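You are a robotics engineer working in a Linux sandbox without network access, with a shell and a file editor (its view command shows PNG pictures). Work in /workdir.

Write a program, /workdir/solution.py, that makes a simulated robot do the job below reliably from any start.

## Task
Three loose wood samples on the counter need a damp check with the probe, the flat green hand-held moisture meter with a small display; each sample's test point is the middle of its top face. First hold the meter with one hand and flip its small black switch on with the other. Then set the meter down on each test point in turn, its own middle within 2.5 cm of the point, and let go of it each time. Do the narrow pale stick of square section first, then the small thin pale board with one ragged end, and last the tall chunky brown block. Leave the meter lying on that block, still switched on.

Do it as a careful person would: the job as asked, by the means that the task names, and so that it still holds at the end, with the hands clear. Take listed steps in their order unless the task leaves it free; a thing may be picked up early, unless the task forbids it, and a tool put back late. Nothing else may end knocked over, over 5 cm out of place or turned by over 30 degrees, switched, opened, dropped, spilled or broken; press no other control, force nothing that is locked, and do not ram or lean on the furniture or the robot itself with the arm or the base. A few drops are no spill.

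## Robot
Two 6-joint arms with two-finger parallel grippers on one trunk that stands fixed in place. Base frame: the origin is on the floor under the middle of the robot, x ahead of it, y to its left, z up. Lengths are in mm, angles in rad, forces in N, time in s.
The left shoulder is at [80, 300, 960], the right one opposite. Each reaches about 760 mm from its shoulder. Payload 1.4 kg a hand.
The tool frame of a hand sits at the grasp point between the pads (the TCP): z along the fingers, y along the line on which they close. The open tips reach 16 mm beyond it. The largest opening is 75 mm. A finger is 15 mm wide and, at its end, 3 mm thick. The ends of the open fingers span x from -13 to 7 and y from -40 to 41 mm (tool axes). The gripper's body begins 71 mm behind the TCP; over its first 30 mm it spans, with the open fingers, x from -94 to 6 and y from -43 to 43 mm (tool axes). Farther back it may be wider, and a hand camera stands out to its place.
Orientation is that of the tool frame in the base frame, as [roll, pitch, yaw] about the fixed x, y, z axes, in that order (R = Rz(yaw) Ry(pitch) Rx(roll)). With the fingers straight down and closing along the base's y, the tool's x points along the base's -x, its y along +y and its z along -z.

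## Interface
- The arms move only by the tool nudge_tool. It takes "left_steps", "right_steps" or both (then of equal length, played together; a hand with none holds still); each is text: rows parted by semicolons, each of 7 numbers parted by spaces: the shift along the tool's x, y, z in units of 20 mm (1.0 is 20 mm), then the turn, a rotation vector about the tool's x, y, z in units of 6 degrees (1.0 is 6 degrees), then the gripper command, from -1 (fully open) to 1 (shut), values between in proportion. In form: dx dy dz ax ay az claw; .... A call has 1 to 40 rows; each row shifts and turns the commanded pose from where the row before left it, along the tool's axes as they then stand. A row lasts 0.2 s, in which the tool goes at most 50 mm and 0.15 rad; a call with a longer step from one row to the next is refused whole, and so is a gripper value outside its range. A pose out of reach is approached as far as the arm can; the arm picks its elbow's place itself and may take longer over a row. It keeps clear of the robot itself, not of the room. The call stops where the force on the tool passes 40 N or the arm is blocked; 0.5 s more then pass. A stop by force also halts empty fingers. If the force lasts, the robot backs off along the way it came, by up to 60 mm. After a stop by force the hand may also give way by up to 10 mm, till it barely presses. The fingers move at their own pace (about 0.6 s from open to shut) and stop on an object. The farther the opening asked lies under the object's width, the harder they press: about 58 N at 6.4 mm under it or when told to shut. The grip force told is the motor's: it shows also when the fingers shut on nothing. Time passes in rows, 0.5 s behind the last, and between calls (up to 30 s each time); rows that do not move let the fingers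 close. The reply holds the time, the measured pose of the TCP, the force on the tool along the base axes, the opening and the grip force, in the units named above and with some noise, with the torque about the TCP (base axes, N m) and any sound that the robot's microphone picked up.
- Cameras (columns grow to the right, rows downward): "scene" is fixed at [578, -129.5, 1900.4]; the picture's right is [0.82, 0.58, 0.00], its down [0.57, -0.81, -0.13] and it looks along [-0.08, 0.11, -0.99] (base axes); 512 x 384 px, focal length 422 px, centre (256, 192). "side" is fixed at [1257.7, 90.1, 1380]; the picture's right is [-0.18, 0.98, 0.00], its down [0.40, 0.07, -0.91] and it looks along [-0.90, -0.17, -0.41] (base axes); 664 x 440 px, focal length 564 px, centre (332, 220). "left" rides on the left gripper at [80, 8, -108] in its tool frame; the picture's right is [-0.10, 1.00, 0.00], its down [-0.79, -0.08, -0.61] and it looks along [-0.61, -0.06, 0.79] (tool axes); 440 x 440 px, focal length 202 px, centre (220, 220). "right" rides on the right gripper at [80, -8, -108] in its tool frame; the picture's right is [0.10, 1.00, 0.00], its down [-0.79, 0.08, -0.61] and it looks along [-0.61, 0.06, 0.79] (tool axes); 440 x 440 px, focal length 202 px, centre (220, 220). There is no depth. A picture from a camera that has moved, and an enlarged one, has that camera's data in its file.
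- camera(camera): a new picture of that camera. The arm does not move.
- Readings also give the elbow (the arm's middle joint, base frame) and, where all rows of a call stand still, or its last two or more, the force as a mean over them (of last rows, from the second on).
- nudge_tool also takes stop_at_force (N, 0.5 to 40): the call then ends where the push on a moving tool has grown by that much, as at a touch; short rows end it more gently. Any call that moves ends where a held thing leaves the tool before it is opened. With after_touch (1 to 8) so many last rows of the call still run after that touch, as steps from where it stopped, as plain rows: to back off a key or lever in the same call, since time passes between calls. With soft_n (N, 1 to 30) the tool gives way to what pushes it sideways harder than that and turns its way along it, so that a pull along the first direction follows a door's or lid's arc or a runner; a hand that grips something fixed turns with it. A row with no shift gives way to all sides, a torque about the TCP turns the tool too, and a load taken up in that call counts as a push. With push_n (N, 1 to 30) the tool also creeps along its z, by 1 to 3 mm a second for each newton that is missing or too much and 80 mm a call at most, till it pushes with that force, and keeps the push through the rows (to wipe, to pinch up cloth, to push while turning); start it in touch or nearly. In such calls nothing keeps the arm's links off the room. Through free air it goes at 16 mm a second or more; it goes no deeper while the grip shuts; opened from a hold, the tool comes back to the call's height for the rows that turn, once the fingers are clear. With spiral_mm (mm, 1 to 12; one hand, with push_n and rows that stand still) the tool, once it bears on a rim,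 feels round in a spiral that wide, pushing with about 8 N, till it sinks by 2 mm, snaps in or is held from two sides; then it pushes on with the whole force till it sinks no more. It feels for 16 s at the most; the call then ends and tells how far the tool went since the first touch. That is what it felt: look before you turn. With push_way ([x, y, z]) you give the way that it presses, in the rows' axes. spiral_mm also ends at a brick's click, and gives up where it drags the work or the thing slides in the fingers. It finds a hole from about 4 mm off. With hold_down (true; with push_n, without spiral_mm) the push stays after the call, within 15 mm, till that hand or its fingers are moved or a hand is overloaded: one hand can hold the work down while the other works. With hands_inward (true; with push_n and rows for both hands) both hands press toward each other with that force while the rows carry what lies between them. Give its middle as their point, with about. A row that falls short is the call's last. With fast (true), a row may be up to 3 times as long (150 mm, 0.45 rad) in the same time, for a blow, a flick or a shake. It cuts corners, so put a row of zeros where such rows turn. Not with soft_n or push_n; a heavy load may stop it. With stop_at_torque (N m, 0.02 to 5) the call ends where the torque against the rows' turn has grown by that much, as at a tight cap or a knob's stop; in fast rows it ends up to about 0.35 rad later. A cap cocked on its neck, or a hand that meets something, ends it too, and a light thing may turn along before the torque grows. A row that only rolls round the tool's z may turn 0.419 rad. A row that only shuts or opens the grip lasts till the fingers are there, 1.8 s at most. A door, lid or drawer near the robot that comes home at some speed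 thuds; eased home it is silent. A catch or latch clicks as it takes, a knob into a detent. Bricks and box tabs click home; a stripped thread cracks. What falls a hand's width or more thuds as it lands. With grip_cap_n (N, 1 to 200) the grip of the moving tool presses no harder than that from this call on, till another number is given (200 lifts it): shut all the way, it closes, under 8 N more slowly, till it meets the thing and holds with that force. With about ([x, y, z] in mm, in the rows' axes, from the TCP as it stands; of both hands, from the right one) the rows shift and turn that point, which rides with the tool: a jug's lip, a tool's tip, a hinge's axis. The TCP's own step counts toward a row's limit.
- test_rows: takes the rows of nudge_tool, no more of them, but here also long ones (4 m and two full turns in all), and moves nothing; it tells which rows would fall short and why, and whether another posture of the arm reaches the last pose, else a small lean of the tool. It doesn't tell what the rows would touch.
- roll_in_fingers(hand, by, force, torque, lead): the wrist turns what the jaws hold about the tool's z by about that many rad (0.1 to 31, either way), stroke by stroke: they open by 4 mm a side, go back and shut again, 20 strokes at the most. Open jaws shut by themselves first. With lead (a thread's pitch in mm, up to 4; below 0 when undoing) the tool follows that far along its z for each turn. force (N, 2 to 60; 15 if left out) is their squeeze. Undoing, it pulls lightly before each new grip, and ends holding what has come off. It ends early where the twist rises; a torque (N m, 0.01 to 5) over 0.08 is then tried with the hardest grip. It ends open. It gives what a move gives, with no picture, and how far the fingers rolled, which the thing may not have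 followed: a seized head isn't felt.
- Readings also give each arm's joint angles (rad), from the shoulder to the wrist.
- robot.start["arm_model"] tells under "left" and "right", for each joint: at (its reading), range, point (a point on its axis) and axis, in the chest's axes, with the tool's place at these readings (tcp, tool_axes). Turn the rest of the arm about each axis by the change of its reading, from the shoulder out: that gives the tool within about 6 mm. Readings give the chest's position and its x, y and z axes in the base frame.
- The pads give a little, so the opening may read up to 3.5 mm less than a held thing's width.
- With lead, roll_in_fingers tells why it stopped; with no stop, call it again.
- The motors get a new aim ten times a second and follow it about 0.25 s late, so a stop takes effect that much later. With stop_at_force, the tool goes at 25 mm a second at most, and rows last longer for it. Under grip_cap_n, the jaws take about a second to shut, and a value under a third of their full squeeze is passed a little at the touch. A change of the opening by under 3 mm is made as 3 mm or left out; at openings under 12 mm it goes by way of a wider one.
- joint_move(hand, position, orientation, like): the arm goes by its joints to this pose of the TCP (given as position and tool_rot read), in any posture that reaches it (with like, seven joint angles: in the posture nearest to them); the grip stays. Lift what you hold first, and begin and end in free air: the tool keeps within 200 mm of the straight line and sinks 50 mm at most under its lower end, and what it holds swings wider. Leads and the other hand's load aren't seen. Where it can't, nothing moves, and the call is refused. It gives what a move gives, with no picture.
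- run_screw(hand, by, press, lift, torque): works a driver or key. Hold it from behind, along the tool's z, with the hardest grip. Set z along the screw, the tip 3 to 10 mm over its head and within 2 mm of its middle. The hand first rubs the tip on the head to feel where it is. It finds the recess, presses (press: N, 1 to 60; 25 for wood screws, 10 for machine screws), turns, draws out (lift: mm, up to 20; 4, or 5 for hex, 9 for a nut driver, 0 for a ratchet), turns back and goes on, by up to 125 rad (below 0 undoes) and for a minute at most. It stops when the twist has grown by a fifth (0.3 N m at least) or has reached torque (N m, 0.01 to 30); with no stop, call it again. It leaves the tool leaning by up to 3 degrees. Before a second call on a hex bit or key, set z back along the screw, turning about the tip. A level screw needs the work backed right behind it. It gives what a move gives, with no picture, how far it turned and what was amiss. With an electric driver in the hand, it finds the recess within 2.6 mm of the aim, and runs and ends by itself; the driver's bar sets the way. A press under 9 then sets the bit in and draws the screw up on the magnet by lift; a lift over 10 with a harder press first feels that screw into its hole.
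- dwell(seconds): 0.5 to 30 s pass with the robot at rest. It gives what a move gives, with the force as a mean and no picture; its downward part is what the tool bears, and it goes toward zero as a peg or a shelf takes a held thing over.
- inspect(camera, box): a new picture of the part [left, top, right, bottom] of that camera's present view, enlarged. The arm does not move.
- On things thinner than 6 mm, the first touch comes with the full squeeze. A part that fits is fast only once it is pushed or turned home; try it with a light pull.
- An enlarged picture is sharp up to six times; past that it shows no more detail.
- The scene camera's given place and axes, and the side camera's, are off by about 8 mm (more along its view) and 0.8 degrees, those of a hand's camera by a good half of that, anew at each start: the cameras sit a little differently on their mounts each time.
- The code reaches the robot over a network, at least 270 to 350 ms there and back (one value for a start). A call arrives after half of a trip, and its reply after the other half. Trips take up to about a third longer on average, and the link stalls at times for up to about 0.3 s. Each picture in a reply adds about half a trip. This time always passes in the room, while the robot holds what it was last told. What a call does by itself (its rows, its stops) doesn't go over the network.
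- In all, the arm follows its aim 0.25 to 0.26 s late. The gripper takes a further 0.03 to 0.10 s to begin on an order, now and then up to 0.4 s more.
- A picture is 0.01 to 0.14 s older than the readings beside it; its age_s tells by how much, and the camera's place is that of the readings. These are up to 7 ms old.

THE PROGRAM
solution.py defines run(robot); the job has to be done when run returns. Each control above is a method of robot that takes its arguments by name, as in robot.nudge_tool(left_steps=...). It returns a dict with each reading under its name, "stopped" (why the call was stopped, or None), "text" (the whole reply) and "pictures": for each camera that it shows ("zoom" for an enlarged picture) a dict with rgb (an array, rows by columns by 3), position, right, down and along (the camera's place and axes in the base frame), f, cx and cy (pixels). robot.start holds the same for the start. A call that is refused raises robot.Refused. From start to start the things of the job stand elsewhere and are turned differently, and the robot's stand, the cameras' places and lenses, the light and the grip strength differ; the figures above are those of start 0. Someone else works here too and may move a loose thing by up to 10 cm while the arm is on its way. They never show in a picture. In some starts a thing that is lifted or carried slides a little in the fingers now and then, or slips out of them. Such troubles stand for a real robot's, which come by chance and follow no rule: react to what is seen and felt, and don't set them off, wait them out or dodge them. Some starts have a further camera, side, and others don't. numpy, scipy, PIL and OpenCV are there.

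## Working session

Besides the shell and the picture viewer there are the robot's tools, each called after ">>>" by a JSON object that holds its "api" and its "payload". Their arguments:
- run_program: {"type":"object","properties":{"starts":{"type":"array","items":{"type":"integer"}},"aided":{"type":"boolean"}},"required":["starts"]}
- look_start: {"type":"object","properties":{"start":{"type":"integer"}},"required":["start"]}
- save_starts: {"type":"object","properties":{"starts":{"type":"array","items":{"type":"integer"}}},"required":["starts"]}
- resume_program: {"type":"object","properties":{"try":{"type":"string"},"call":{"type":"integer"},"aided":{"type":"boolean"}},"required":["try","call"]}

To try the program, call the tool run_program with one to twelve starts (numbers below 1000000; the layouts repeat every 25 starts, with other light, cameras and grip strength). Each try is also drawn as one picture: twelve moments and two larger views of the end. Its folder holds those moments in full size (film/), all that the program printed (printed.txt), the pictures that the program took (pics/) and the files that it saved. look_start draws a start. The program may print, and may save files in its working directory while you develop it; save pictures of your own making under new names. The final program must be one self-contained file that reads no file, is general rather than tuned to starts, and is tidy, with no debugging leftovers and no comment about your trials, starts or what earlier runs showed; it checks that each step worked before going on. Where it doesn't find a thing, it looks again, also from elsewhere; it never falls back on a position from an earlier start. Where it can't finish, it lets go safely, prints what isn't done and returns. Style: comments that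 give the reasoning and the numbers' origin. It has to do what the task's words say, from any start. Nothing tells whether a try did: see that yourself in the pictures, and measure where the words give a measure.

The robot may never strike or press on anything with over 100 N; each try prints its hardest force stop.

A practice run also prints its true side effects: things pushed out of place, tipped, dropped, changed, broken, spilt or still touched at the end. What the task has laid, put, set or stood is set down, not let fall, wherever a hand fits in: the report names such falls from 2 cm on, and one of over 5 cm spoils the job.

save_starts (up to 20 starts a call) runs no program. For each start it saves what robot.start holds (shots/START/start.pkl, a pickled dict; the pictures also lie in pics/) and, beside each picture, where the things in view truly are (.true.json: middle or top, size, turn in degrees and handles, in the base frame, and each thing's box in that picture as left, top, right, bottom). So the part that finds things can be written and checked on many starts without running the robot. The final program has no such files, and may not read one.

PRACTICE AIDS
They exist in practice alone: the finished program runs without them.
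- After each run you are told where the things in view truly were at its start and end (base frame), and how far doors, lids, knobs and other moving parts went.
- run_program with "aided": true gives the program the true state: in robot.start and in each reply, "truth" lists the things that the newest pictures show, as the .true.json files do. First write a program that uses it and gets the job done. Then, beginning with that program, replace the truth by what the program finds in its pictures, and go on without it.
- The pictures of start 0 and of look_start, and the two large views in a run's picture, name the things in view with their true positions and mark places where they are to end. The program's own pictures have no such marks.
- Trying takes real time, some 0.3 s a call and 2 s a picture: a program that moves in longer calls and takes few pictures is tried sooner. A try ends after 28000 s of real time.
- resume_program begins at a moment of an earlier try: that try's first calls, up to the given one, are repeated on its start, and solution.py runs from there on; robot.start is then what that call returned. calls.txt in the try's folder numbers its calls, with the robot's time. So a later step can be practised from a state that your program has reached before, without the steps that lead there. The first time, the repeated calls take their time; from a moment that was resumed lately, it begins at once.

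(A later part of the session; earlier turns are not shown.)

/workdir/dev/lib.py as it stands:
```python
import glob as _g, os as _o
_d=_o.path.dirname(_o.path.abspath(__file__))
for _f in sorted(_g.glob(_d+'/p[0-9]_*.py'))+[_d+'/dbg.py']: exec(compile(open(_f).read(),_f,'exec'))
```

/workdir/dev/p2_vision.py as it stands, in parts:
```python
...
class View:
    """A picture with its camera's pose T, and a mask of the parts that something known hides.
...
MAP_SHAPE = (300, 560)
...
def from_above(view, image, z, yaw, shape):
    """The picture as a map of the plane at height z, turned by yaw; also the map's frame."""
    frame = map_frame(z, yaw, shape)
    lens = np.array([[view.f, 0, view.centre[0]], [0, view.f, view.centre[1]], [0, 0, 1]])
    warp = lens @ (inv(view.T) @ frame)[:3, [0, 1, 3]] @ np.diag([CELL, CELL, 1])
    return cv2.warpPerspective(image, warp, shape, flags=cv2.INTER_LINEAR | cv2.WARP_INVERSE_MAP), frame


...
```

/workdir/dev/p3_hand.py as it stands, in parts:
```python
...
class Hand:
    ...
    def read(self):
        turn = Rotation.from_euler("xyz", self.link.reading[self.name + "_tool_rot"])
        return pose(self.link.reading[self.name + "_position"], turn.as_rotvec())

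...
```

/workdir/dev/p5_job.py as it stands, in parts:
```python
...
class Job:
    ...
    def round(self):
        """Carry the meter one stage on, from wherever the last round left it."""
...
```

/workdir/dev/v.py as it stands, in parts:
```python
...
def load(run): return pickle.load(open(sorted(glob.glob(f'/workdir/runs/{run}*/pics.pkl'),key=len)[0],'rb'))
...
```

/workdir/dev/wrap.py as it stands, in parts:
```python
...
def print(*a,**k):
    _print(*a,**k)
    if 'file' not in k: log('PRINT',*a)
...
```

>>> {"api": "run_program", "payload": {"starts": [100,101,102,103,104,105,106,107,108,109]}}

```text
start 100: the program ran to its end; ended at 440 s after 323 calls; force stops 0; side effects: none; picture: runs/020_start100/film.png
truly, at the start (base frame, mm): moisture meter middle [593.0, 59.0, 912.0], turned -90.0 degrees; meter switch middle [548.0, 59.0, 929.0], turned to -0.0 degrees (shut 0.0, open 50.0); pale offcut middle [672.0, 178.0, 919.0], turned -179.0 degrees; rough trim block middle [600.0, -45.0, 909.0], turned -87.0 degrees; oak block middle [628.0, -276.0, 940.0], turned 92.0 degrees; left bar drawer middle [723.0, 280.0, 760.0], slid to 0.0 (shut 0.0, open 360.0); middle bar drawer middle [723.0, -224.0, 760.0], slid to 0.0 (shut 0.0, open 360.0); pen switch middle [780.0, 173.0, 924.0], turned to -0.0 degrees (shut 0.0, open 50.0); voltage pen middle [781.0, 118.0, 910.0], turned -90.0 degrees; staple gun middle [807.0, -173.0, 912.0], turned -90.0 degrees
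truly, at the end (base frame, mm): moisture meter middle [629.0, -276.0, 992.0], turned -94.0 degrees; meter switch middle [590.0, -273.0, 1009.0], turned to 50.0 degrees (shut 0.0, open 50.0); pale offcut middle [672.0, 178.0, 919.0], turned -179.0 degrees; rough trim block middle [600.0, -45.0, 909.0], turned -87.0 degrees; oak block middle [628.0, -276.0, 940.0], turned 92.0 degrees
truly, parts that move: meter switch turns from 0 (shut) to 50 (open) degrees: -0 at the start, -0 to 50 on the way, 50 at the end; left bar drawer slides from 0 (shut) to 360 (open) mm: 0 at the start, 0 to 0 on the way, 0 at the end; middle bar drawer slides from 0 (shut) to 360 (open) mm: 0 at the start, 0 to 0 on the way, 0 at the end; pen switch turns from 0 (shut) to 50 (open) degrees: -0 at the start, -0 to -0 on the way, -0 at the end; battery flap turns from 0 (shut) to 110 (open) degrees: -0 at the start, -0 to -0 on the way, -0 at the end; detector test button slides from 0 (shut) to 3 (open) mm: -0 at the start, -0 to -0 on the way, -0 at the end; staple lever turns from 0 (shut) to 18 (open) degrees: -0 at the start, -0 to -0 on the way, -0 at the end; pack release button turns from 0 (shut) to 18 (open) degrees: -0 at the start, -0 to -0 on the way, -0 at the end
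Done: the meter is on, has lain on the stick and the board, and lies on the block.

start 101: the program ran to its end; ended at 1846 s after 1493 calls; force stops 0; side effects: none; picture: runs/020_start101/film.png
truly, at the start (base frame, mm): moisture meter middle [549.0, 146.0, 912.0], turned -90.0 degrees; meter switch middle [504.0, 146.0, 929.0], turned to -0.0 degrees (shut 0.0, open 50.0); pale offcut middle [737.0, 292.0, 919.0], turned 123.0 degrees; rough trim block middle [596.0, -76.0, 909.0], turned -71.0 degrees; oak block middle [626.0, -314.0, 940.0], turned 81.0 degrees; left bar drawer middle [723.0, 280.0, 760.0], slid to 0.0 (shut 0.0, open 360.0); middle bar drawer middle [723.0, -224.0, 760.0], slid to 0.0 (shut 0.0, open 360.0); pen switch middle [780.0, 173.0, 924.0], turned to -0.0 degrees (shut 0.0, open 50.0); voltage pen middle [781.0, 118.0, 910.0], turned -90.0 degrees; staple gun middle [807.0, -173.0, 912.0], turned -90.0 degrees
truly, at the end (base frame, mm): moisture meter middle [590.0, 291.0, 912.0], turned -88.0 degrees; meter switch middle [551.0, 290.0, 929.0], turned to 50.0 degrees (shut 0.0, open 50.0); pale offcut middle [737.0, 292.0, 919.0], turned 123.0 degrees; rough trim block middle [596.0, -76.0, 909.0], turned -71.0 degrees; oak block middle [626.0, -314.0, 940.0], turned 81.0 degrees
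truly, parts that move: meter switch turns from 0 (shut) to 50 (open) degrees: -0 at the start, -0 to 50 on the way, 50 at the end; left bar drawer slides from 0 (shut) to 360 (open) mm: 0 at the start, 0 to 0 on the way, 0 at the end; middle bar drawer slides from 0 (shut) to 360 (open) mm: 0 at the start, 0 to 0 on the way, 0 at the end; pen switch turns from 0 (shut) to 50 (open) degrees: -0 at the start, -0 to -0 on the way, -0 at the end; battery flap turns from 0 (shut) to 110 (open) degrees: -0 at the start, -0 to -0 on the way, -0 at the end; detector test button slides from 0 (shut) to 3 (open) mm: -0 at the start, -0 to -0 on the way, -0 at the end; pack release button turns from 0 (shut) to 18 (open) degrees: -0 at the start, -0 to -0 on the way, -0 at the end; staple lever turns from 0 (shut) to 18 (open) degrees: -0 at the start, -0 to -0 on the way, -0 at the end
Not done: testing the stick, testing the board, testing the block

start 102: the program ran to its end; ended at 311 s after 231 calls; force stops 0; side effects: none; picture: runs/020_start102/film.png
truly, at the start (base frame, mm): moisture meter middle [562.0, 95.0, 912.0], turned -90.0 degrees; meter switch middle [517.0, 95.0, 929.0], turned to -0.0 degrees (shut 0.0, open 50.0); pale offcut middle [540.0, 285.0, 919.0], turned 152.0 degrees; rough trim block middle [499.0, -55.0, 909.0], turned -38.0 degrees; oak block middle [538.0, -193.0, 940.0], turned -17.0 degrees; middle bar drawer middle [623.0, -274.0, 760.0], slid to 0.0 (shut 0.0, open 360.0); left bar drawer middle [623.0, 230.0, 760.0], slid to 0.0 (shut 0.0, open 360.0); staple gun middle [707.0, -223.0, 912.0], turned -90.0 degrees; pen switch middle [680.0, 123.0, 924.0], turned to -0.0 degrees (shut 0.0, open 50.0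); voltage pen middle [681.0, 68.0, 910.0], turned -90.0 degrees
truly, at the end (base frame, mm): moisture meter middle [466.0, -180.0, 992.0], turned -114.0 degrees; meter switch middle [431.0, -164.0, 1009.0], turned to 50.0 degrees (shut 0.0, open 50.0); pale offcut middle [540.0, 285.0, 919.0], turned 152.0 degrees; rough trim block middle [499.0, -55.0, 909.0], turned -38.0 degrees; oak block middle [467.0, -175.0, 940.0], turned -17.0 degrees
truly, parts that move: meter switch turns from 0 (shut) to 50 (open) degrees: -0 at the start, -0 to 50 on the way, 50 at the end; middle bar drawer slides from 0 (shut) to 360 (open) mm: 0 at the start, 0 to 0 on the way, 0 at the end; left bar drawer slides from 0 (shut) to 360 (open) mm: 0 at the start, 0 to 0 on the way, 0 at the end; pen switch turns from 0 (shut) to 50 (open) degrees: -0 at the start, -0 to -0 on the way, -0 at the end; battery flap turns from 0 (shut) to 110 (open) degrees: -0 at the start, -0 to -0 on the way, -0 at the end; detector test button slides from 0 (shut) to 3 (open) mm: -0 at the start, -0 to -0 on the way, -0 at the end; pack release button turns from 0 (shut) to 18 (open) degrees: -0 at the start, -0 to -0 on the way, -0 at the end; staple lever turns from 0 (shut) to 18 (open) degrees: -0 at the start, -0 to -0 on the way, -0 at the end
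Setback: the block is not where it was
Done: the meter is on, has lain on the stick and the board, and lies on the block.

start 103: the program ran to its end; ended at 372 s after 283 calls; force stops 0; side effects: none; picture: runs/020_start103/film.png
truly, at the start (base frame, mm): moisture meter middle [561.0, 19.0, 912.0], turned -90.0 degrees; meter switch middle [516.0, 19.0, 929.0], turned to -0.0 degrees (shut 0.0, open 50.0); pale offcut middle [520.0, 183.0, 919.0], turned 128.0 degrees; rough trim block middle [486.0, -56.0, 909.0], turned 4.0 degrees; oak block middle [505.0, -154.0, 940.0], turned 150.0 degrees; left bar drawer middle [623.0, 280.0, 760.0], slid to 0.0 (shut 0.0, open 360.0); middle bar drawer middle [623.0, -224.0, 760.0], slid to 0.0 (shut 0.0, open 360.0); pen switch middle [680.0, 173.0, 924.0], turned to -0.0 degrees (shut 0.0, open 50.0); voltage pen middle [681.0, 118.0, 910.0], turned -90.0 degrees; staple gun middle [707.0, -173.0, 912.0], turned -90.0 degrees
truly, at the end (base frame, mm): moisture meter middle [508.0, -158.0, 992.0], turned -119.0 degrees; meter switch middle [474.0, -139.0, 1009.0], turned to 50.0 degrees (shut 0.0, open 50.0); pale offcut middle [520.0, 183.0, 919.0], turned 127.0 degrees; rough trim block middle [486.0, -56.0, 909.0], turned 4.0 degrees; oak block middle [505.0, -154.0, 940.0], turned 150.0 degrees
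truly, parts that move: meter switch turns from 0 (shut) to 50 (open) degrees: -0 at the start, -0 to 50 on the way, 50 at the end; left bar drawer slides from 0 (shut) to 360 (open) mm: 0 at the start, 0 to 0 on the way, 0 at the end; middle bar drawer slides from 0 (shut) to 360 (open) mm: 0 at the start, 0 to 0 on the way, 0 at the end; pen switch turns from 0 (shut) to 50 (open) degrees: -0 at the start, -0 to -0 on the way, -0 at the end; battery flap turns from 0 (shut) to 110 (open) degrees: -0 at the start, -0 to -0 on the way, -0 at the end; detector test button slides from 0 (shut) to 3 (open) mm: -0 at the start, -0 to -0 on the way, -0 at the end; staple lever turns from 0 (shut) to 18 (open) degrees: -0 at the start, -0 to -0 on the way, -0 at the end; pack release button turns from 0 (shut) to 18 (open) degrees: -0 at the start, -0 to -0 on the way, -0 at the end
Done: the meter is on, has lain on the stick and the board, and lies on the block.

start 104: the program ran to its end; ended at 373 s after 273 calls; force stops 0; side effects: none; picture: runs/020_start104/film.png
truly, at the start (base frame, mm): moisture meter middle [606.0, 17.0, 912.0], turned -90.0 degrees; meter switch middle [561.0, 17.0, 929.0], turned to -0.0 degrees (shut 0.0, open 50.0); pale offcut middle [543.0, 199.0, 919.0], turned 113.0 degrees; rough trim block middle [527.0, -140.0, 909.0], turned 81.0 degrees; oak block middle [591.0, -258.0, 940.0], turned 177.0 degrees; middle bar drawer middle [723.0, -324.0, 760.0], slid to 0.0 (shut 0.0, open 360.0); left bar drawer middle [723.0, 181.0, 760.0], slid to 0.0 (shut 0.0, open 360.0); staple gun middle [807.0, -273.0, 912.0], turned -90.0 degrees; nine volt battery middle [790.0, -107.0, 908.0], turned -90.0 degrees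; pen switch middle [780.0, 73.0, 924.0], turned to -0.0 degrees (shut 0.0, open 50.0)
truly, at the end (base frame, mm): moisture meter middle [596.0, -265.0, 992.0], turned -95.0 degrees; meter switch middle [557.0, -262.0, 1009.0], turned to 50.0 degrees (shut 0.0, open 50.0); pale offcut middle [543.0, 199.0, 919.0], turned 113.0 degrees; rough trim block middle [527.0, -140.0, 909.0], turned 81.0 degrees; oak block middle [590.0, -258.0, 940.0], turned 177.0 degrees
truly, parts that move: meter switch turns from 0 (shut) to 50 (open) degrees: -0 at the start, -0 to 50 on the way, 50 at the end; middle bar drawer slides from 0 (shut) to 360 (open) mm: 0 at the start, 0 to 0 on the way, 0 at the end; left bar drawer slides from 0 (shut) to 360 (open) mm: 0 at the start, 0 to 0 on the way, 0 at the end; pen switch turns from 0 (shut) to 50 (open) degrees: -0 at the start, -0 to -0 on the way, -0 at the end; battery flap turns from 0 (shut) to 110 (open) degrees: -0 at the start, -0 to -0 on the way, -0 at the end; detector test button slides from 0 (shut) to 3 (open) mm: -0 at the start, -0 to -0 on the way, -0 at the end; pack release button turns from 0 (shut) to 18 (open) degrees: -0 at the start, -0 to -0 on the way, -0 at the end; staple lever turns from 0 (shut) to 18 (open) degrees: -0 at the start, -0 to -0 on the way, -0 at the end
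Setback: the meter has turned in the hand
Setback: the meter has turned in the hand
Setback: the meter has turned in the hand
Done: the meter is on, has lain on the stick and the board, and lies on the block.

start 105: the program ran to its end; ended at 355 s after 270 calls; force stops 0; side effects: none; picture: runs/020_start105/film.png
truly, at the start (base frame, mm): moisture meter middle [558.0, 208.0, 912.0], turned -90.0 degrees; meter switch middle [513.0, 208.0, 929.0], turned to -0.0 degrees (shut 0.0, open 50.0); pale offcut middle [580.0, 404.0, 919.0], turned -38.0 degrees; rough trim block middle [486.0, -38.0, 909.0], turned 158.0 degrees; oak block middle [504.0, -170.0, 940.0], turned -18.0 degrees; left bar drawer middle [623.0, 331.0, 760.0], slid to 0.0 (shut 0.0, open 360.0); middle bar drawer middle [623.0, -174.0, 760.0], slid to 0.0 (shut 0.0, open 360.0); pen switch middle [680.0, 223.0, 924.0], turned to -0.0 degrees (shut 0.0, open 50.0); voltage pen middle [681.0, 168.0, 910.0], turned -90.0 degrees; staple gun middle [707.0, -123.0, 912.0], turned -90.0 degrees
truly, at the end (base frame, mm): moisture meter middle [507.0, -174.0, 992.0], turned -94.0 degrees; meter switch middle [468.0, -171.0, 1009.0], turned to 50.0 degrees (shut 0.0, open 50.0); pale offcut middle [580.0, 404.0, 919.0], turned -38.0 degrees; rough trim block middle [486.0, -38.0, 909.0], turned 158.0 degrees; oak block middle [504.0, -170.0, 940.0], turned -18.0 degrees
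truly, parts that move: meter switch turns from 0 (shut) to 50 (open) degrees: -0 at the start, -0 to 50 on the way, 50 at the end; left bar drawer slides from 0 (shut) to 360 (open) mm: 0 at the start, 0 to 0 on the way, 0 at the end; middle bar drawer slides from 0 (shut) to 360 (open) mm: 0 at the start, 0 to 0 on the way, 0 at the end; pen switch turns from 0 (shut) to 50 (open) degrees: -0 at the start, -0 to -0 on the way, -0 at the end; battery flap turns from 0 (shut) to 110 (open) degrees: -0 at the start, -0 to -0 on the way, -0 at the end; detector test button slides from 0 (shut) to 3 (open) mm: -0 at the start, -0 to -0 on the way, -0 at the end; pack release button turns from 0 (shut) to 18 (open) degrees: -0 at the start, -0 to -0 on the way, -0 at the end; staple lever turns from 0 (shut) to 18 (open) degrees: -0 at the start, -0 to -0 on the way, -0 at the end
Setback: the meter is not where it was
Done: the meter is on, has lain on the stick and the board, and lies on the block.

start 106: the program ran to its end; ended at 275 s after 215 calls; force stops 0; side effects: none; picture: runs/020_start106/film.png
truly, at the start (base frame, mm): moisture meter middle [484.0, 156.0, 912.0], turned -90.0 degrees; meter switch middle [439.0, 156.0, 929.0], turned to -0.0 degrees (shut 0.0, open 50.0); pale offcut middle [482.0, 377.0, 919.0], turned 9.0 degrees; rough trim block middle [440.0, 32.0, 909.0], turned -2.0 degrees; oak block middle [536.0, -72.0, 940.0], turned -4.0 degrees; left bar drawer middle [623.0, 331.0, 760.0], slid to 0.0 (shut 0.0, open 360.0); middle bar drawer middle [623.0, -174.0, 760.0], slid to 0.0 (shut 0.0, open 360.0); pen switch middle [680.0, 223.0, 924.0], turned to -0.0 degrees (shut 0.0, open 50.0); voltage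 pen middle [681.0, 168.0, 910.0], turned -90.0 degrees; staple gun middle [707.0, -123.0, 912.0], turned -90.0 degrees
truly, at the end (base frame, mm): moisture meter middle [537.0, -73.0, 992.0], turned -66.0 degrees; meter switch middle [502.0, -88.0, 1009.0], turned to 50.0 degrees (shut 0.0, open 50.0); pale offcut middle [482.0, 377.0, 919.0], turned 9.0 degrees; rough trim block middle [440.0, 32.0, 909.0], turned -2.0 degrees; oak block middle [536.0, -72.0, 940.0], turned -4.0 degrees; pen switch middle [680.0, 223.0, 924.0], turned to -0.0 degrees (shut 0.0, open 50.0)
truly, parts that move: meter switch turns from 0 (shut) to 50 (open) degrees: -0 at the start, -0 to 50 on the way, 50 at the end; left bar drawer slides from 0 (shut) to 360 (open) mm: 0 at the start, 0 to 0 on the way, 0 at the end; middle bar drawer slides from 0 (shut) to 360 (open) mm: 0 at the start, 0 to 0 on the way, 0 at the end; pen switch turns from 0 (shut) to 50 (open) degrees: -0 at the start, -0 to -0 on the way, -0 at the end; battery flap turns from 0 (shut) to 110 (open) degrees: -0 at the start, -0 to -0 on the way, -0 at the end; detector test button slides from 0 (shut) to 3 (open) mm: -0 at the start, -0 to -0 on the way, -0 at the end; pack release button turns from 0 (shut) to 18 (open) degrees: -0 at the start, -0 to -0 on the way, -0 at the end; staple lever turns from 0 (shut) to 18 (open) degrees: -0 at the start, -0 to -0 on the way, -0 at the end
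Done: the meter is on, has lain on the stick and the board, and lies on the block.

start 107: the program ran to its end; ended at 395 s after 306 calls; force stops 1, the hardest at 41 N; side effects: none; picture: runs/020_start107/film.png
truly, at the start (base frame, mm): moisture meter middle [479.0, 176.0, 912.0], turned -90.0 degrees; meter switch middle [434.0, 176.0, 929.0], turned to -0.0 degrees (shut 0.0, open 50.0); pale offcut middle [516.0, 332.0, 919.0], turned -84.0 degrees; rough trim block middle [518.0, 46.0, 909.0], turned 56.0 degrees; oak block middle [538.0, -289.0, 940.0], turned 66.0 degrees; middle bar drawer middle [573.0, -224.0, 760.0], slid to 0.0 (shut 0.0, open 360.0); left bar drawer middle [573.0, 280.0, 760.0], slid to 0.0 (shut 0.0, open 360.0); pen switch middle [630.0, 173.0, 924.0], turned to -0.0 degrees (shut 0.0, open 50.0); voltage pen middle [631.0, 118.0, 910.0], turned -90.0 degrees; staple gun middle [657.0, -173.0, 912.0], turned -90.0 degrees; nine volt battery middle [640.0, -7.0, 908.0], turned -90.0 degrees; battery flap middle [695.0, 100.0, 935.0], turned to -0.0 degrees (shut 0.0, open 110.0); staple lever middle [721.0, -178.0, 912.0], turned to -0.0 degrees (shut 0.0, open 18.0); pack release button middle [729.0, 315.0, 911.0], turned to -0.0 degrees (shut 0.0, open 18.0)
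truly, at the end (base frame, mm): moisture meter middle [544.0, -288.0, 992.0], turned -84.0 degrees; meter switch middle [505.0, -293.0, 1009.0], turned to 50.0 degrees (shut 0.0, open 50.0); pale offcut middle [517.0, 332.0, 919.0], turned -84.0 degrees; rough trim block middle [518.0, 46.0, 909.0], turned 56.0 degrees; oak block middle [538.0, -289.0, 940.0], turned 66.0 degrees; pen switch middle [630.0, 173.0, 924.0], turned to -0.0 degrees (shut 0.0, open 50.0); left bar drawer middle [573.0, 280.0, 760.0], slid to 0.0 (shut 0.0, open 360.0); voltage pen middle [631.0, 118.0, 910.0], turned -90.0 degrees; staple gun middle [657.0, -173.0, 912.0], turned -90.0 degrees
truly, parts that move: meter switch turns from 0 (shut) to 50 (open) degrees: -0 at the start, -0 to 50 on the way, 50 at the end; middle bar drawer slides from 0 (shut) to 360 (open) mm: 0 at the start, 0 to 0 on the way, 0 at the end; left bar drawer slides from 0 (shut) to 360 (open) mm: 0 at the start, 0 to 0 on the way, 0 at the end; pen switch turns from 0 (shut) to 50 (open) degrees: -0 at the start, -0 to -0 on the way, -0 at the end; battery flap turns from 0 (shut) to 110 (open) degrees: -0 at the start, -0 to -0 on the way, -0 at the end; staple lever turns from 0 (shut) to 18 (open) degrees: -0 at the start, -0 to -0 on the way, -0 at the end; pack release button turns from 0 (shut) to 18 (open) degrees: -0 at the start, -0 to -0 on the way, -0 at the end; detector test button slides from 0 (shut) to 3 (open) mm: -0 at the start, -0 to -0 on the way, -0 at the end
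Setback: the arm was stopped: stopped in row 3 (left hand): the force on the tool passed its limit at 41 N (the readings are from after the stop); the commanded pose is now the measured one
Done: the meter is on, has lain on the stick and the board, and lies on the block.

start 108: the program ran to its end; ended at 450 s after 295 calls; force stops 0; side effects: none; picture: runs/020_start108/film.png
truly, at the start (base frame, mm): moisture meter middle [547.0, 120.0, 912.0], turned -90.0 degrees; meter switch middle [502.0, 120.0, 929.0], turned to -0.0 degrees (shut 0.0, open 50.0); pale offcut middle [486.0, 380.0, 919.0], turned -61.0 degrees; rough trim block middle [430.0, -3.0, 909.0], turned -66.0 degrees; oak block middle [553.0, -67.0, 940.0], turned 46.0 degrees; left bar drawer middle [623.0, 331.0, 760.0], slid to 0.0 (shut 0.0, open 360.0); middle bar drawer middle [623.0, -174.0, 760.0], slid to 0.0 (shut 0.0, open 360.0); pen switch middle [680.0, 223.0, 924.0], turned to -0.0 degrees (shut 0.0, open 50.0); voltage pen middle [681.0, 168.0, 910.0], turned -90.0 degrees; staple gun middle [707.0, -123.0, 912.0], turned -90.0 degrees
truly, at the end (base frame, mm): moisture meter middle [429.0, -2.0, 931.0], turned -90.0 degrees; meter switch middle [390.0, -1.0, 948.0], turned to 50.0 degrees (shut 0.0, open 50.0); pale offcut middle [486.0, 380.0, 919.0], turned -61.0 degrees; rough trim block middle [430.0, -3.0, 909.0], turned -67.0 degrees; oak block middle [553.0, -67.0, 940.0], turned 46.0 degrees
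truly, parts that move: meter switch turns from 0 (shut) to 50 (open) degrees: -0 at the start, -0 to 50 on the way, 50 at the end; left bar drawer slides from 0 (shut) to 360 (open) mm: 0 at the start, 0 to 0 on the way, 0 at the end; middle bar drawer slides from 0 (shut) to 360 (open) mm: 0 at the start, 0 to 0 on the way, 0 at the end; pen switch turns from 0 (shut) to 50 (open) degrees: -0 at the start, -0 to -0 on the way, -0 at the end; battery flap turns from 0 (shut) to 110 (open) degrees: -0 at the start, -0 to -0 on the way, -0 at the end; pack release button turns from 0 (shut) to 18 (open) degrees: -0 at the start, -0 to -0 on the way, -0 at the end; detector test button slides from 0 (shut) to 3 (open) mm: -0 at the start, -0 to -0 on the way, -0 at the end; staple lever turns from 0 (shut) to 18 (open) degrees: -0 at the start, -0 to -0 on the way, -0 at the end
Setback: not in sight: the meter
Setback: not in sight: the meter
Setback: not in sight: the meter
Setback: not in sight: the meter
Setback: not in sight: the meter
Setback: not in sight: the meter
Not done: testing the board, testing the block

start 109: the program ran to its end; ended at 304 s after 188 calls; force stops 0; side effects: moisture meter on the floor; moisture meter was dropped, not set down; picture: runs/020_start109/film.png
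truly, at the start (base frame, mm): moisture meter middle [566.0, 94.0, 912.0], turned -90.0 degrees; meter switch middle [521.0, 94.0, 929.0], turned to -0.0 degrees (shut 0.0, open 50.0); pale offcut middle [461.0, 221.0, 919.0], turned 95.0 degrees; rough trim block middle [586.0, -85.0, 909.0], turned 155.0 degrees; oak block middle [604.0, -288.0, 940.0], turned -112.0 degrees; middle bar drawer middle [623.0, -274.0, 760.0], slid to 0.0 (shut 0.0, open 360.0); left bar drawer middle [623.0, 230.0, 760.0], slid to 0.0 (shut 0.0, open 360.0); staple gun middle [707.0, -223.0, 912.0], turned -90.0 degrees; pen switch middle [680.0, 123.0, 924.0], turned to -0.0 degrees (shut 0.0, open 50.0); voltage pen middle [681.0, 68.0, 910.0], turned -90.0 degrees
truly, at the end (base frame, mm): moisture meter middle [55.0, 320.0, 20.0], turned 15.0 degrees; meter switch middle [44.0, 359.0, 8.0], turned to 50.0 degrees (shut 0.0, open 50.0); pale offcut middle [461.0, 221.0, 919.0], turned 95.0 degrees; rough trim block middle [586.0, -85.0, 909.0], turned 155.0 degrees; oak block middle [604.0, -288.0, 940.0], turned -112.0 degrees
truly, parts that move: meter switch turns from 0 (shut) to 50 (open) degrees: -0 at the start, -0 to 50 on the way, 50 at the end; middle bar drawer slides from 0 (shut) to 360 (open) mm: 0 at the start, 0 to 0 on the way, 0 at the end; left bar drawer slides from 0 (shut) to 360 (open) mm: 0 at the start, 0 to 0 on the way, 0 at the end; pen switch turns from 0 (shut) to 50 (open) degrees: -0 at the start, -0 to -0 on the way, -0 at the end; battery flap turns from 0 (shut) to 110 (open) degrees: -0 at the start, -0 to -0 on the way, -0 at the end; detector test button slides from 0 (shut) to 3 (open) mm: -0 at the start, -0 to -0 on the way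, -0 at the end; pack release button turns from 0 (shut) to 18 (open) degrees: -0 at the start, -0 to -0 on the way, -0 at the end; staple lever turns from 0 (shut) to 18 (open) degrees: -0 at the start, -0 to -0 on the way, -0 at the end
Setback: the meter is not in the hand
Setback: the arm was stopped: stopped in row 1 (left hand): the held thing left the tool; the commanded pose is now the measured one
Setback: not in sight: the meter
Setback: not in sight: the meter
Setback: not in sight: the meter
Setback: not in sight: the meter
Not done: testing the board, testing the block
```

```bash
cd /workdir/dev
ls ../runs/020_start108/pics | tail -40 | tr '\n' ' '; ls ../runs/020_start108/pics | wc -l; ls ../runs/020_start109/pics | wc -l; ls ../runs/020_start109/film
```

```text
293_left.json 293_left.png 295_left.json 295_left.png 298_right.json 298_right.png 301_right.json 301_right.png 303_scene.json 303_scene.png 304_zoom.json 304_zoom.png 305_zoom.json 305_zoom.png 306_zoom.json 306_zoom.png 308_left.json 308_left.png 310_left.json 310_left.png 313_right.json 313_right.png 316_right.json 316_right.png 318_scene.json 318_scene.png 319_zoom.json 319_zoom.png 320_zoom.json 320_zoom.png 321_zoom.json 321_zoom.png 323_left.json 323_left.png 325_left.json 325_left.png 328_right.json 328_right.png 330_right.json 330_right.png 322
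206
00_0s.png
01_15s.png
02_38s.png
03_63s.png
04_84s.png
05_117s.png
06_138s.png
07_162s.png
08_186s.png
09_215s.png
10_260s.png
11_304s.png
```

View /workdir/runs/020_start109/film.png

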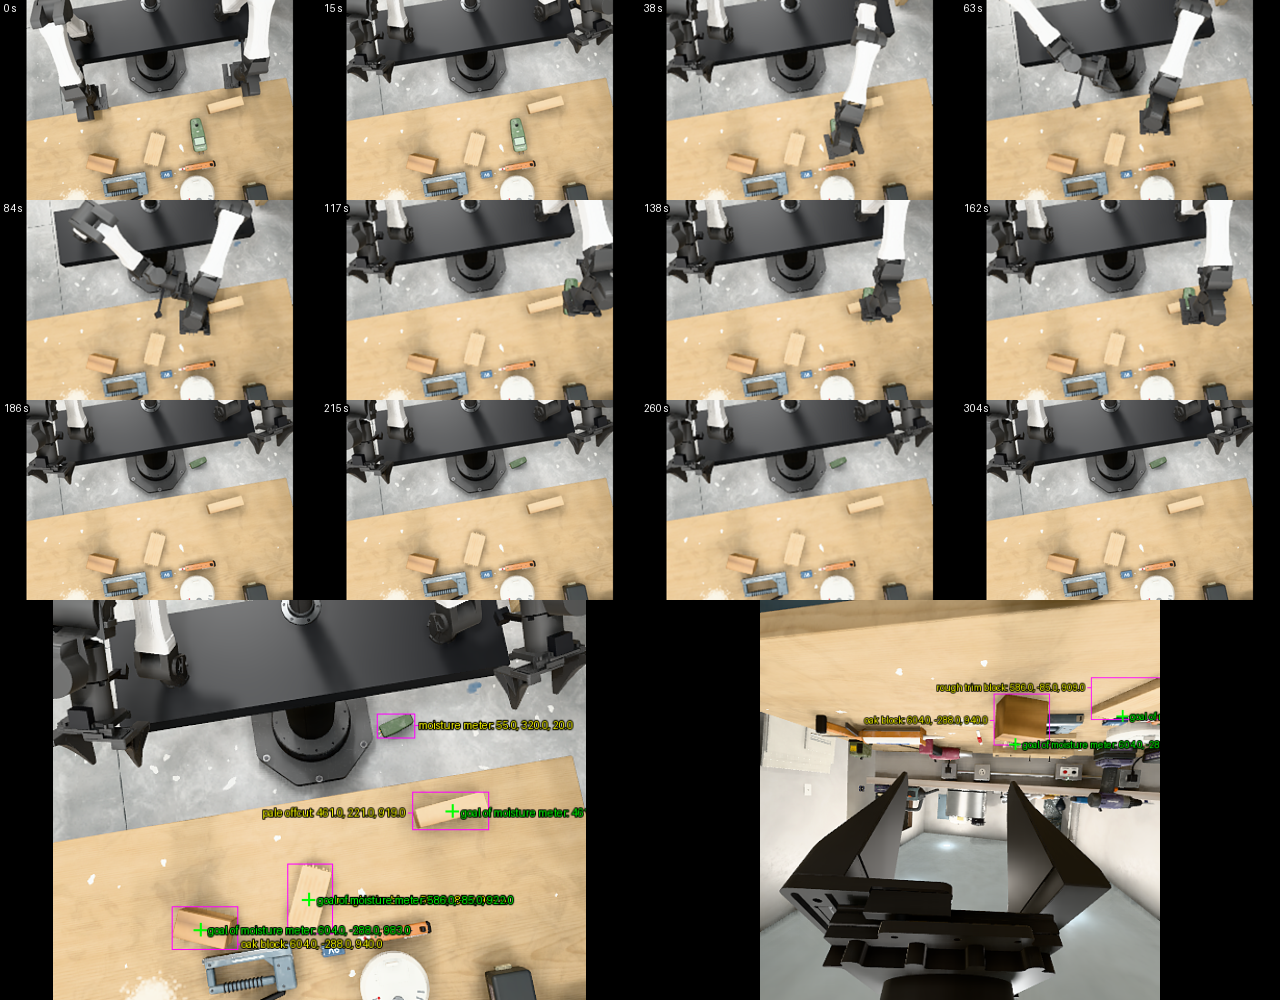

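```bash
cd /workdir/runs/020_start109; awk '$2>150 && $2<190' calls.txt | tr '\n' ';'; echo; ls pics | grep png | awk -F_ '$1>=120 && $1<=165' | tr '\n' ' '; cat pics/140_*.json 2>/dev/null | head -30
```

```text
100 150.1 s inspect;101 150.7 s inspect;102 151.4 s inspect;103 152.0 s camera;104 157.2 s nudge_tool;105 157.6 s inspect;106 158.3 s inspect;107 158.9 s inspect;108 161.6 s nudge_tool;109 161.9 s inspect;110 163.5 s nudge_tool;111 163.8 s inspect;112 165.7 s nudge_tool;113 166.0 s inspect;114 167.5 s nudge_tool;115 168.6 s nudge_tool;116 168.9 s inspect;117 171.1 s nudge_tool;118 171.5 s inspect;119 174.0 s nudge_tool;120 174.3 s inspect;121 176.1 s dwell;122 177.5 s nudge_tool;123 179.8 s nudge_tool;124 183.9 s nudge_tool;125 185.6 s nudge_tool;126 185.9 s camera;127 186.5 s inspect;128 187.4 s inspect;129 188.1 s inspect;130 188.7 s inspect;
120_zoom.png 121_zoom.png 122_scene.png 124_zoom.png 125_zoom.png 126_zoom.png 129_zoom.png 131_zoom.png 133_zoom.png 136_zoom.png 139_zoom.png 141_zoom.png 148_scene.png 149_zoom.png 150_zoom.png 151_zoom.png 152_zoom.png 154_left.png 156_left.png 160_right.png 161_zoom.png 164_right.png 
```

```bash
cd /workdir/dev; cat > pm.py <<'EOF'
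import sys,glob,cv2,json,numpy as np
# montage of a run's own pictures: pm.py RUN first last cols w [filter]
run,a,b,cols,w=sys.argv[1],int(sys.argv[2]),int(sys.argv[3]),int(sys.argv[4]),int(sys.argv[5]); ims=[]
for f in sorted(glob.glob(f'/workdir/runs/{run}/pics/*.png'),key=lambda f:int(f.split('/')[-1].split('_')[0])):
    n=int(f.split('/')[-1].split('_')[0])
    if a<=n<=b:
        im=cv2.imread(f); hand=im.shape[0]==im.shape[1]
        if len(sys.argv)>6 and (sys.argv[6]=='hand')!=hand: continue
        im=cv2.resize(im,(w,w),interpolation=cv2.INTER_AREA); cv2.putText(im,f.split('/')[-1][:-4],(4,16),0,.5,(255,0,255),2); ims.append(im)
while len(ims)%cols: ims.append(0*ims[0])
cv2.imwrite('t.png',np.vstack([np.hstack(ims[i:i+cols]) for i in range(0,len(ims),cols)]))
EOF
python3 pm.py 020_start109 120 147 4 330; cat ../runs/020_start109/pics/141_zoom.json | tr -d ' \n'
```

```text
{"position":[366.4,254.6,1061.0],"right":[0.254,0.9671,-0.0154],"down":[0.3524,-0.0777,0.9326],"along":[0.9007,-0.2423,-0.3606],"f":340.0,"cx":255.3,"cy":366.1,"age_s":0.134}
```

View /workdir/dev/t.png

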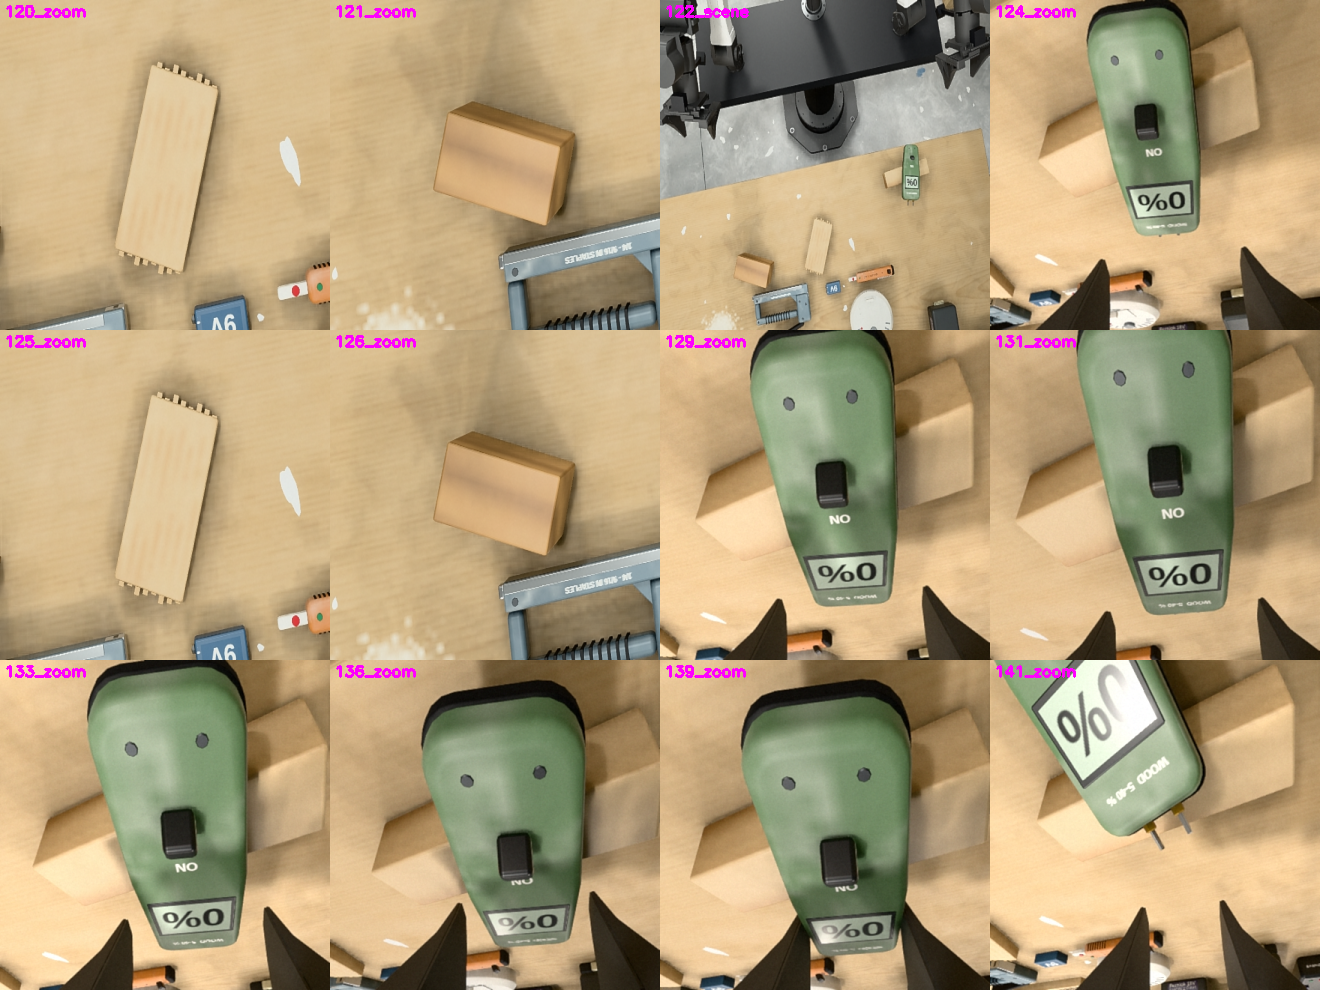

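```bash
cd /workdir/dev; cat > t_slip.py <<'EOF'
from v import *
import re
for d in sorted(glob.glob('/workdir/runs/01[2-9]_start*')):
    try: L=open(d+'/log.txt').read().splitlines()
    except: continue
    ts=[]; held=None; phase=''
    for l in L:
        w=l.split()
        if len(w)<2: continue
        if w[1]=='held': held=re.findall(r'\[([^\]]*)\]',l)[0].split(); hand=w[2]; th=float(w[0])
        if w[1] in('fetch','flip','deliver','sight_sample','press'): phase=w[1]
        if 'PRINT' in l and ('left the tool' in l or 'not in the hand' in l) and (not ts or float(w[0])-ts[-1][0]>8): ts.append((float(w[0]),phase,held and held[0]))
    if not ts: continue
    P=pickle.load(open(d+'/pics.pkl','rb')); M=pickle.load(open(d+'/moves.pkl','rb'))
    for t,phase,g in ts:
        pre=[p for p in P if p['t']<t-2.5 and 'moisture meter' in p['truth']][-1]; post=[p for p in P if p['t']>t+5 and p['cam']=='scene']
        m=[m for m in M if m['t']<=t+.01][-1]; a=pre['truth']['moisture meter']; b=post[0]['truth']['moisture meter'] if post else {}
        print(d[-11:],t,phase,'grip',g if phase!='fetch' else '?','tool',m['read'][:3,3].round(0),'| last seen',round(t-pre['t']),'s before',a['centre'],a['yaw'],'| after',b.get('centre'),b.get('yaw'),b.get('tilt'))
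EOF
python3 t_slip.py; python3 pm.py 020_start108 255 282 4 330
```

```text
/012_start0 116.6 flip grip 20.6 tool [592. 265. 979.] | last seen 3 s before [571.0, 278.0, 946.0] -90.0 | after [586.0, 275.0, 912.0] -95.0 0
/012_start0 419.1 fetch grip ? tool [664. 179. 987.] | last seen 3 s before [681.0, 175.0, 950.0] -104.0 | after [675.0, 175.0, 950.0] -104.0 0
014_start13 274.4 flip grip 4.5 tool [619. 210. 996.] | last seen 3 s before [615.0, 213.0, 951.0] -71.0 | after [618.0, 222.0, 912.0] -87.0 0
014_start13 1666.4 deliver grip -43.9 tool [ 583.   -4. 1030.] | last seen 6 s before [612.0, -53.0, 956.0] -97.0 | after [637.0, -38.0, 931.0] -94.0 0
/014_start3 58.2 deliver grip 4.4 tool [517.  51. 952.] | last seen 6 s before [556.0, 23.0, 932.0] -89.0 | after [522.0, 26.0, 912.0] -98.0 0
/014_start3 112.7 deliver grip -24.8 tool [470.  59. 953.] | last seen 9 s before [483.0, 52.0, 912.0] -92.0 | after [483.0, 52.0, 912.0] -92.0 0
/014_start7 44.3 fetch grip ? tool [502. 180. 950.] | last seen 3 s before [479.0, 176.0, 912.0] -91.0 | after [480.0, 170.0, 912.0] -90.0 0
/014_start7 205.1 deliver grip 12.8 tool [526. 340. 999.] | last seen 5 s before [449.0, 339.0, 934.0] -84.0 | after [437.0, 338.0, 932.0] -84.0 17
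015_start10 108.8 flip grip 19.1 tool [ 275. -367. 1102.] | last seen 3 s before [495.0, 167.0, 915.0] -119.0 | after [496.0, 167.0, 912.0] -120.0 0
015_start10 552.6 fetch grip ? tool [508. 160. 954.] | last seen 3 s before [485.0, 170.0, 912.0] -111.0 | after [483.0, 170.0, 912.0] -112.0 0
015_start15 118.1 sight_sample grip 6.3 tool [ 500.  138. 1001.] | last seen 5 s before [502.0, 49.0, 958.0] -102.0 | after [509.0, 117.0, 912.0] -95.0 0
018_start18 174.6 sight_sample grip 19.4 tool [521. 210. 985.] | last seen 6 s before [477.0, 199.0, 948.0] -110.0 | after [483.0, 192.0, 912.0] -108.0 0
019_start25 309.2 sight_sample grip -40.1 tool [553. 226. 991.] | last seen 5 s before [565.0, 248.0, 944.0] -69.0 | after [557.0, 242.0, 912.0] -66.0 0
019_start26 108.2 deliver grip 19.3 tool [590. 212. 968.] | last seen 4 s before [556.0, 166.0, 952.0] -102.0 | after [572.0, 199.0, 912.0] -109.0 0
019_start26 152.4 sight_sample grip -42.2 tool [ 553.  225. 1005.] | last seen 5 s before [566.0, 201.0, 940.0] -109.0 | after [543.0, 182.0, 912.0] -90.0 0
019_start32 38.6 fetch grip ? tool [500. 178. 956.] | last seen 3 s before [479.0, 176.0, 912.0] -90.0 | after [479.0, 177.0, 912.0] -89.0 0
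```

View /workdir/dev/t.png

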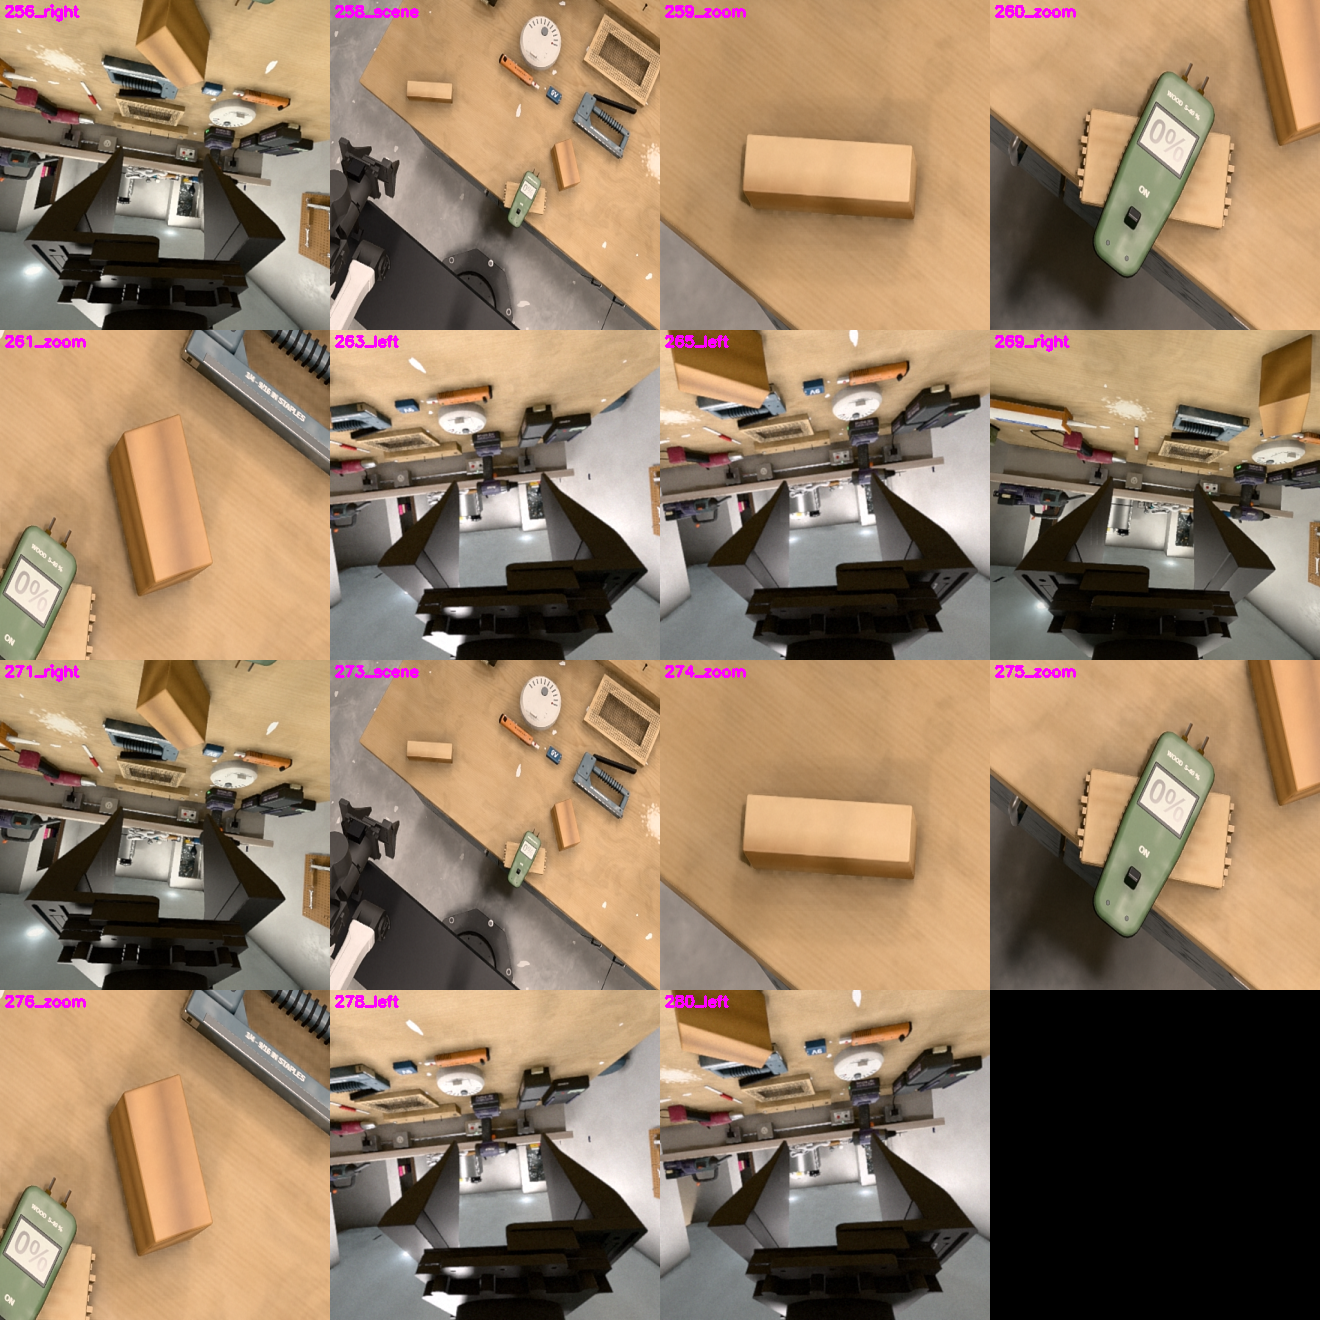

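```bash
cd /workdir/dev; cat > t_wb.py <<'EOF'
from lib import *
import json
def pic(f):
    j=json.load(open(f[:-4]+'.json')); j['rgb']=cv2.imread(f)[:,:,::-1].copy(); return j
if __name__=='__main__':
  rows=[]
  for d in sorted(glob.glob('/workdir/runs/0[12][04589]_start*')):
    fs=sorted(glob.glob(d+'/pics/*_scene.png'))[1:]
    if not fs: continue
    pk=[]
    for f in fs[:12]:
        v=View(pic(f)); g,_=from_above(v,np.maximum(v.green,0),945,0,MAP_SHAPE); pk.append(cv2.GaussianBlur(g,(0,0),10).max())
    tone=from_above(v,v.tone,900,0,(140,400))[0].reshape(-1,3); c=np.median(tone[tone[:,0]-tone[:,2]>.15],0)
    rows.append((c[0]-c[1],c[1]-c[2],np.exp(c[1])-20,np.median(pk),min(pk),d[-12:]))
  for r in sorted(rows): print('r-g %.3f g-b %.3f g %.0f peak %.3f min %.3f %s'%r)
EOF
python3 t_wb.py | awk 'NR%4==1 || NR>52'; cd ../runs/020_start107; grep -n . calls.txt | sed -n 1,1p; cat printed.txt | cut -c1-100; ls film
```

```text
r-g 0.062 g-b 0.176 g 195 peak 0.076 min 0.064 s/014_start8
r-g 0.083 g-b 0.236 g 172 peak 0.113 min 0.110 /015_start10
r-g 0.093 g-b 0.239 g 194 peak 0.121 min 0.107 020_start100
r-g 0.095 g-b 0.245 g 187 peak 0.107 min 0.082 /018_start17
r-g 0.097 g-b 0.248 g 200 peak 0.117 min 0.098 s/015_start1
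r-g 0.103 g-b 0.204 g 169 peak 0.090 min 0.074 /019_start38
r-g 0.111 g-b 0.224 g 184 peak 0.094 min 0.085 020_start103
r-g 0.117 g-b 0.232 g 190 peak 0.095 min 0.083 /019_start41
r-g 0.123 g-b 0.258 g 150 peak 0.099 min 0.092 /019_start47
r-g 0.131 g-b 0.242 g 158 peak 0.093 min 0.072 s/014_start3
r-g 0.135 g-b 0.276 g 188 peak 0.093 min 0.078 /018_start21
r-g 0.145 g-b 0.233 g 162 peak 0.070 min 0.001 /015_start14
1:1 1.7 s nudge_tool
Setback: the arm was stopped: stopped in row 3 (left hand): the force on the tool passed its limit a
Done: the meter is on, has lain on the stick and the board, and lies on the block.
00_0s.png
01_20s.png
02_47s.png
03_64s.png
04_93s.png
05_121s.png
06_167s.png
07_201s.png
08_233s.png
09_288s.png
10_355s.png
11_395s.png
```

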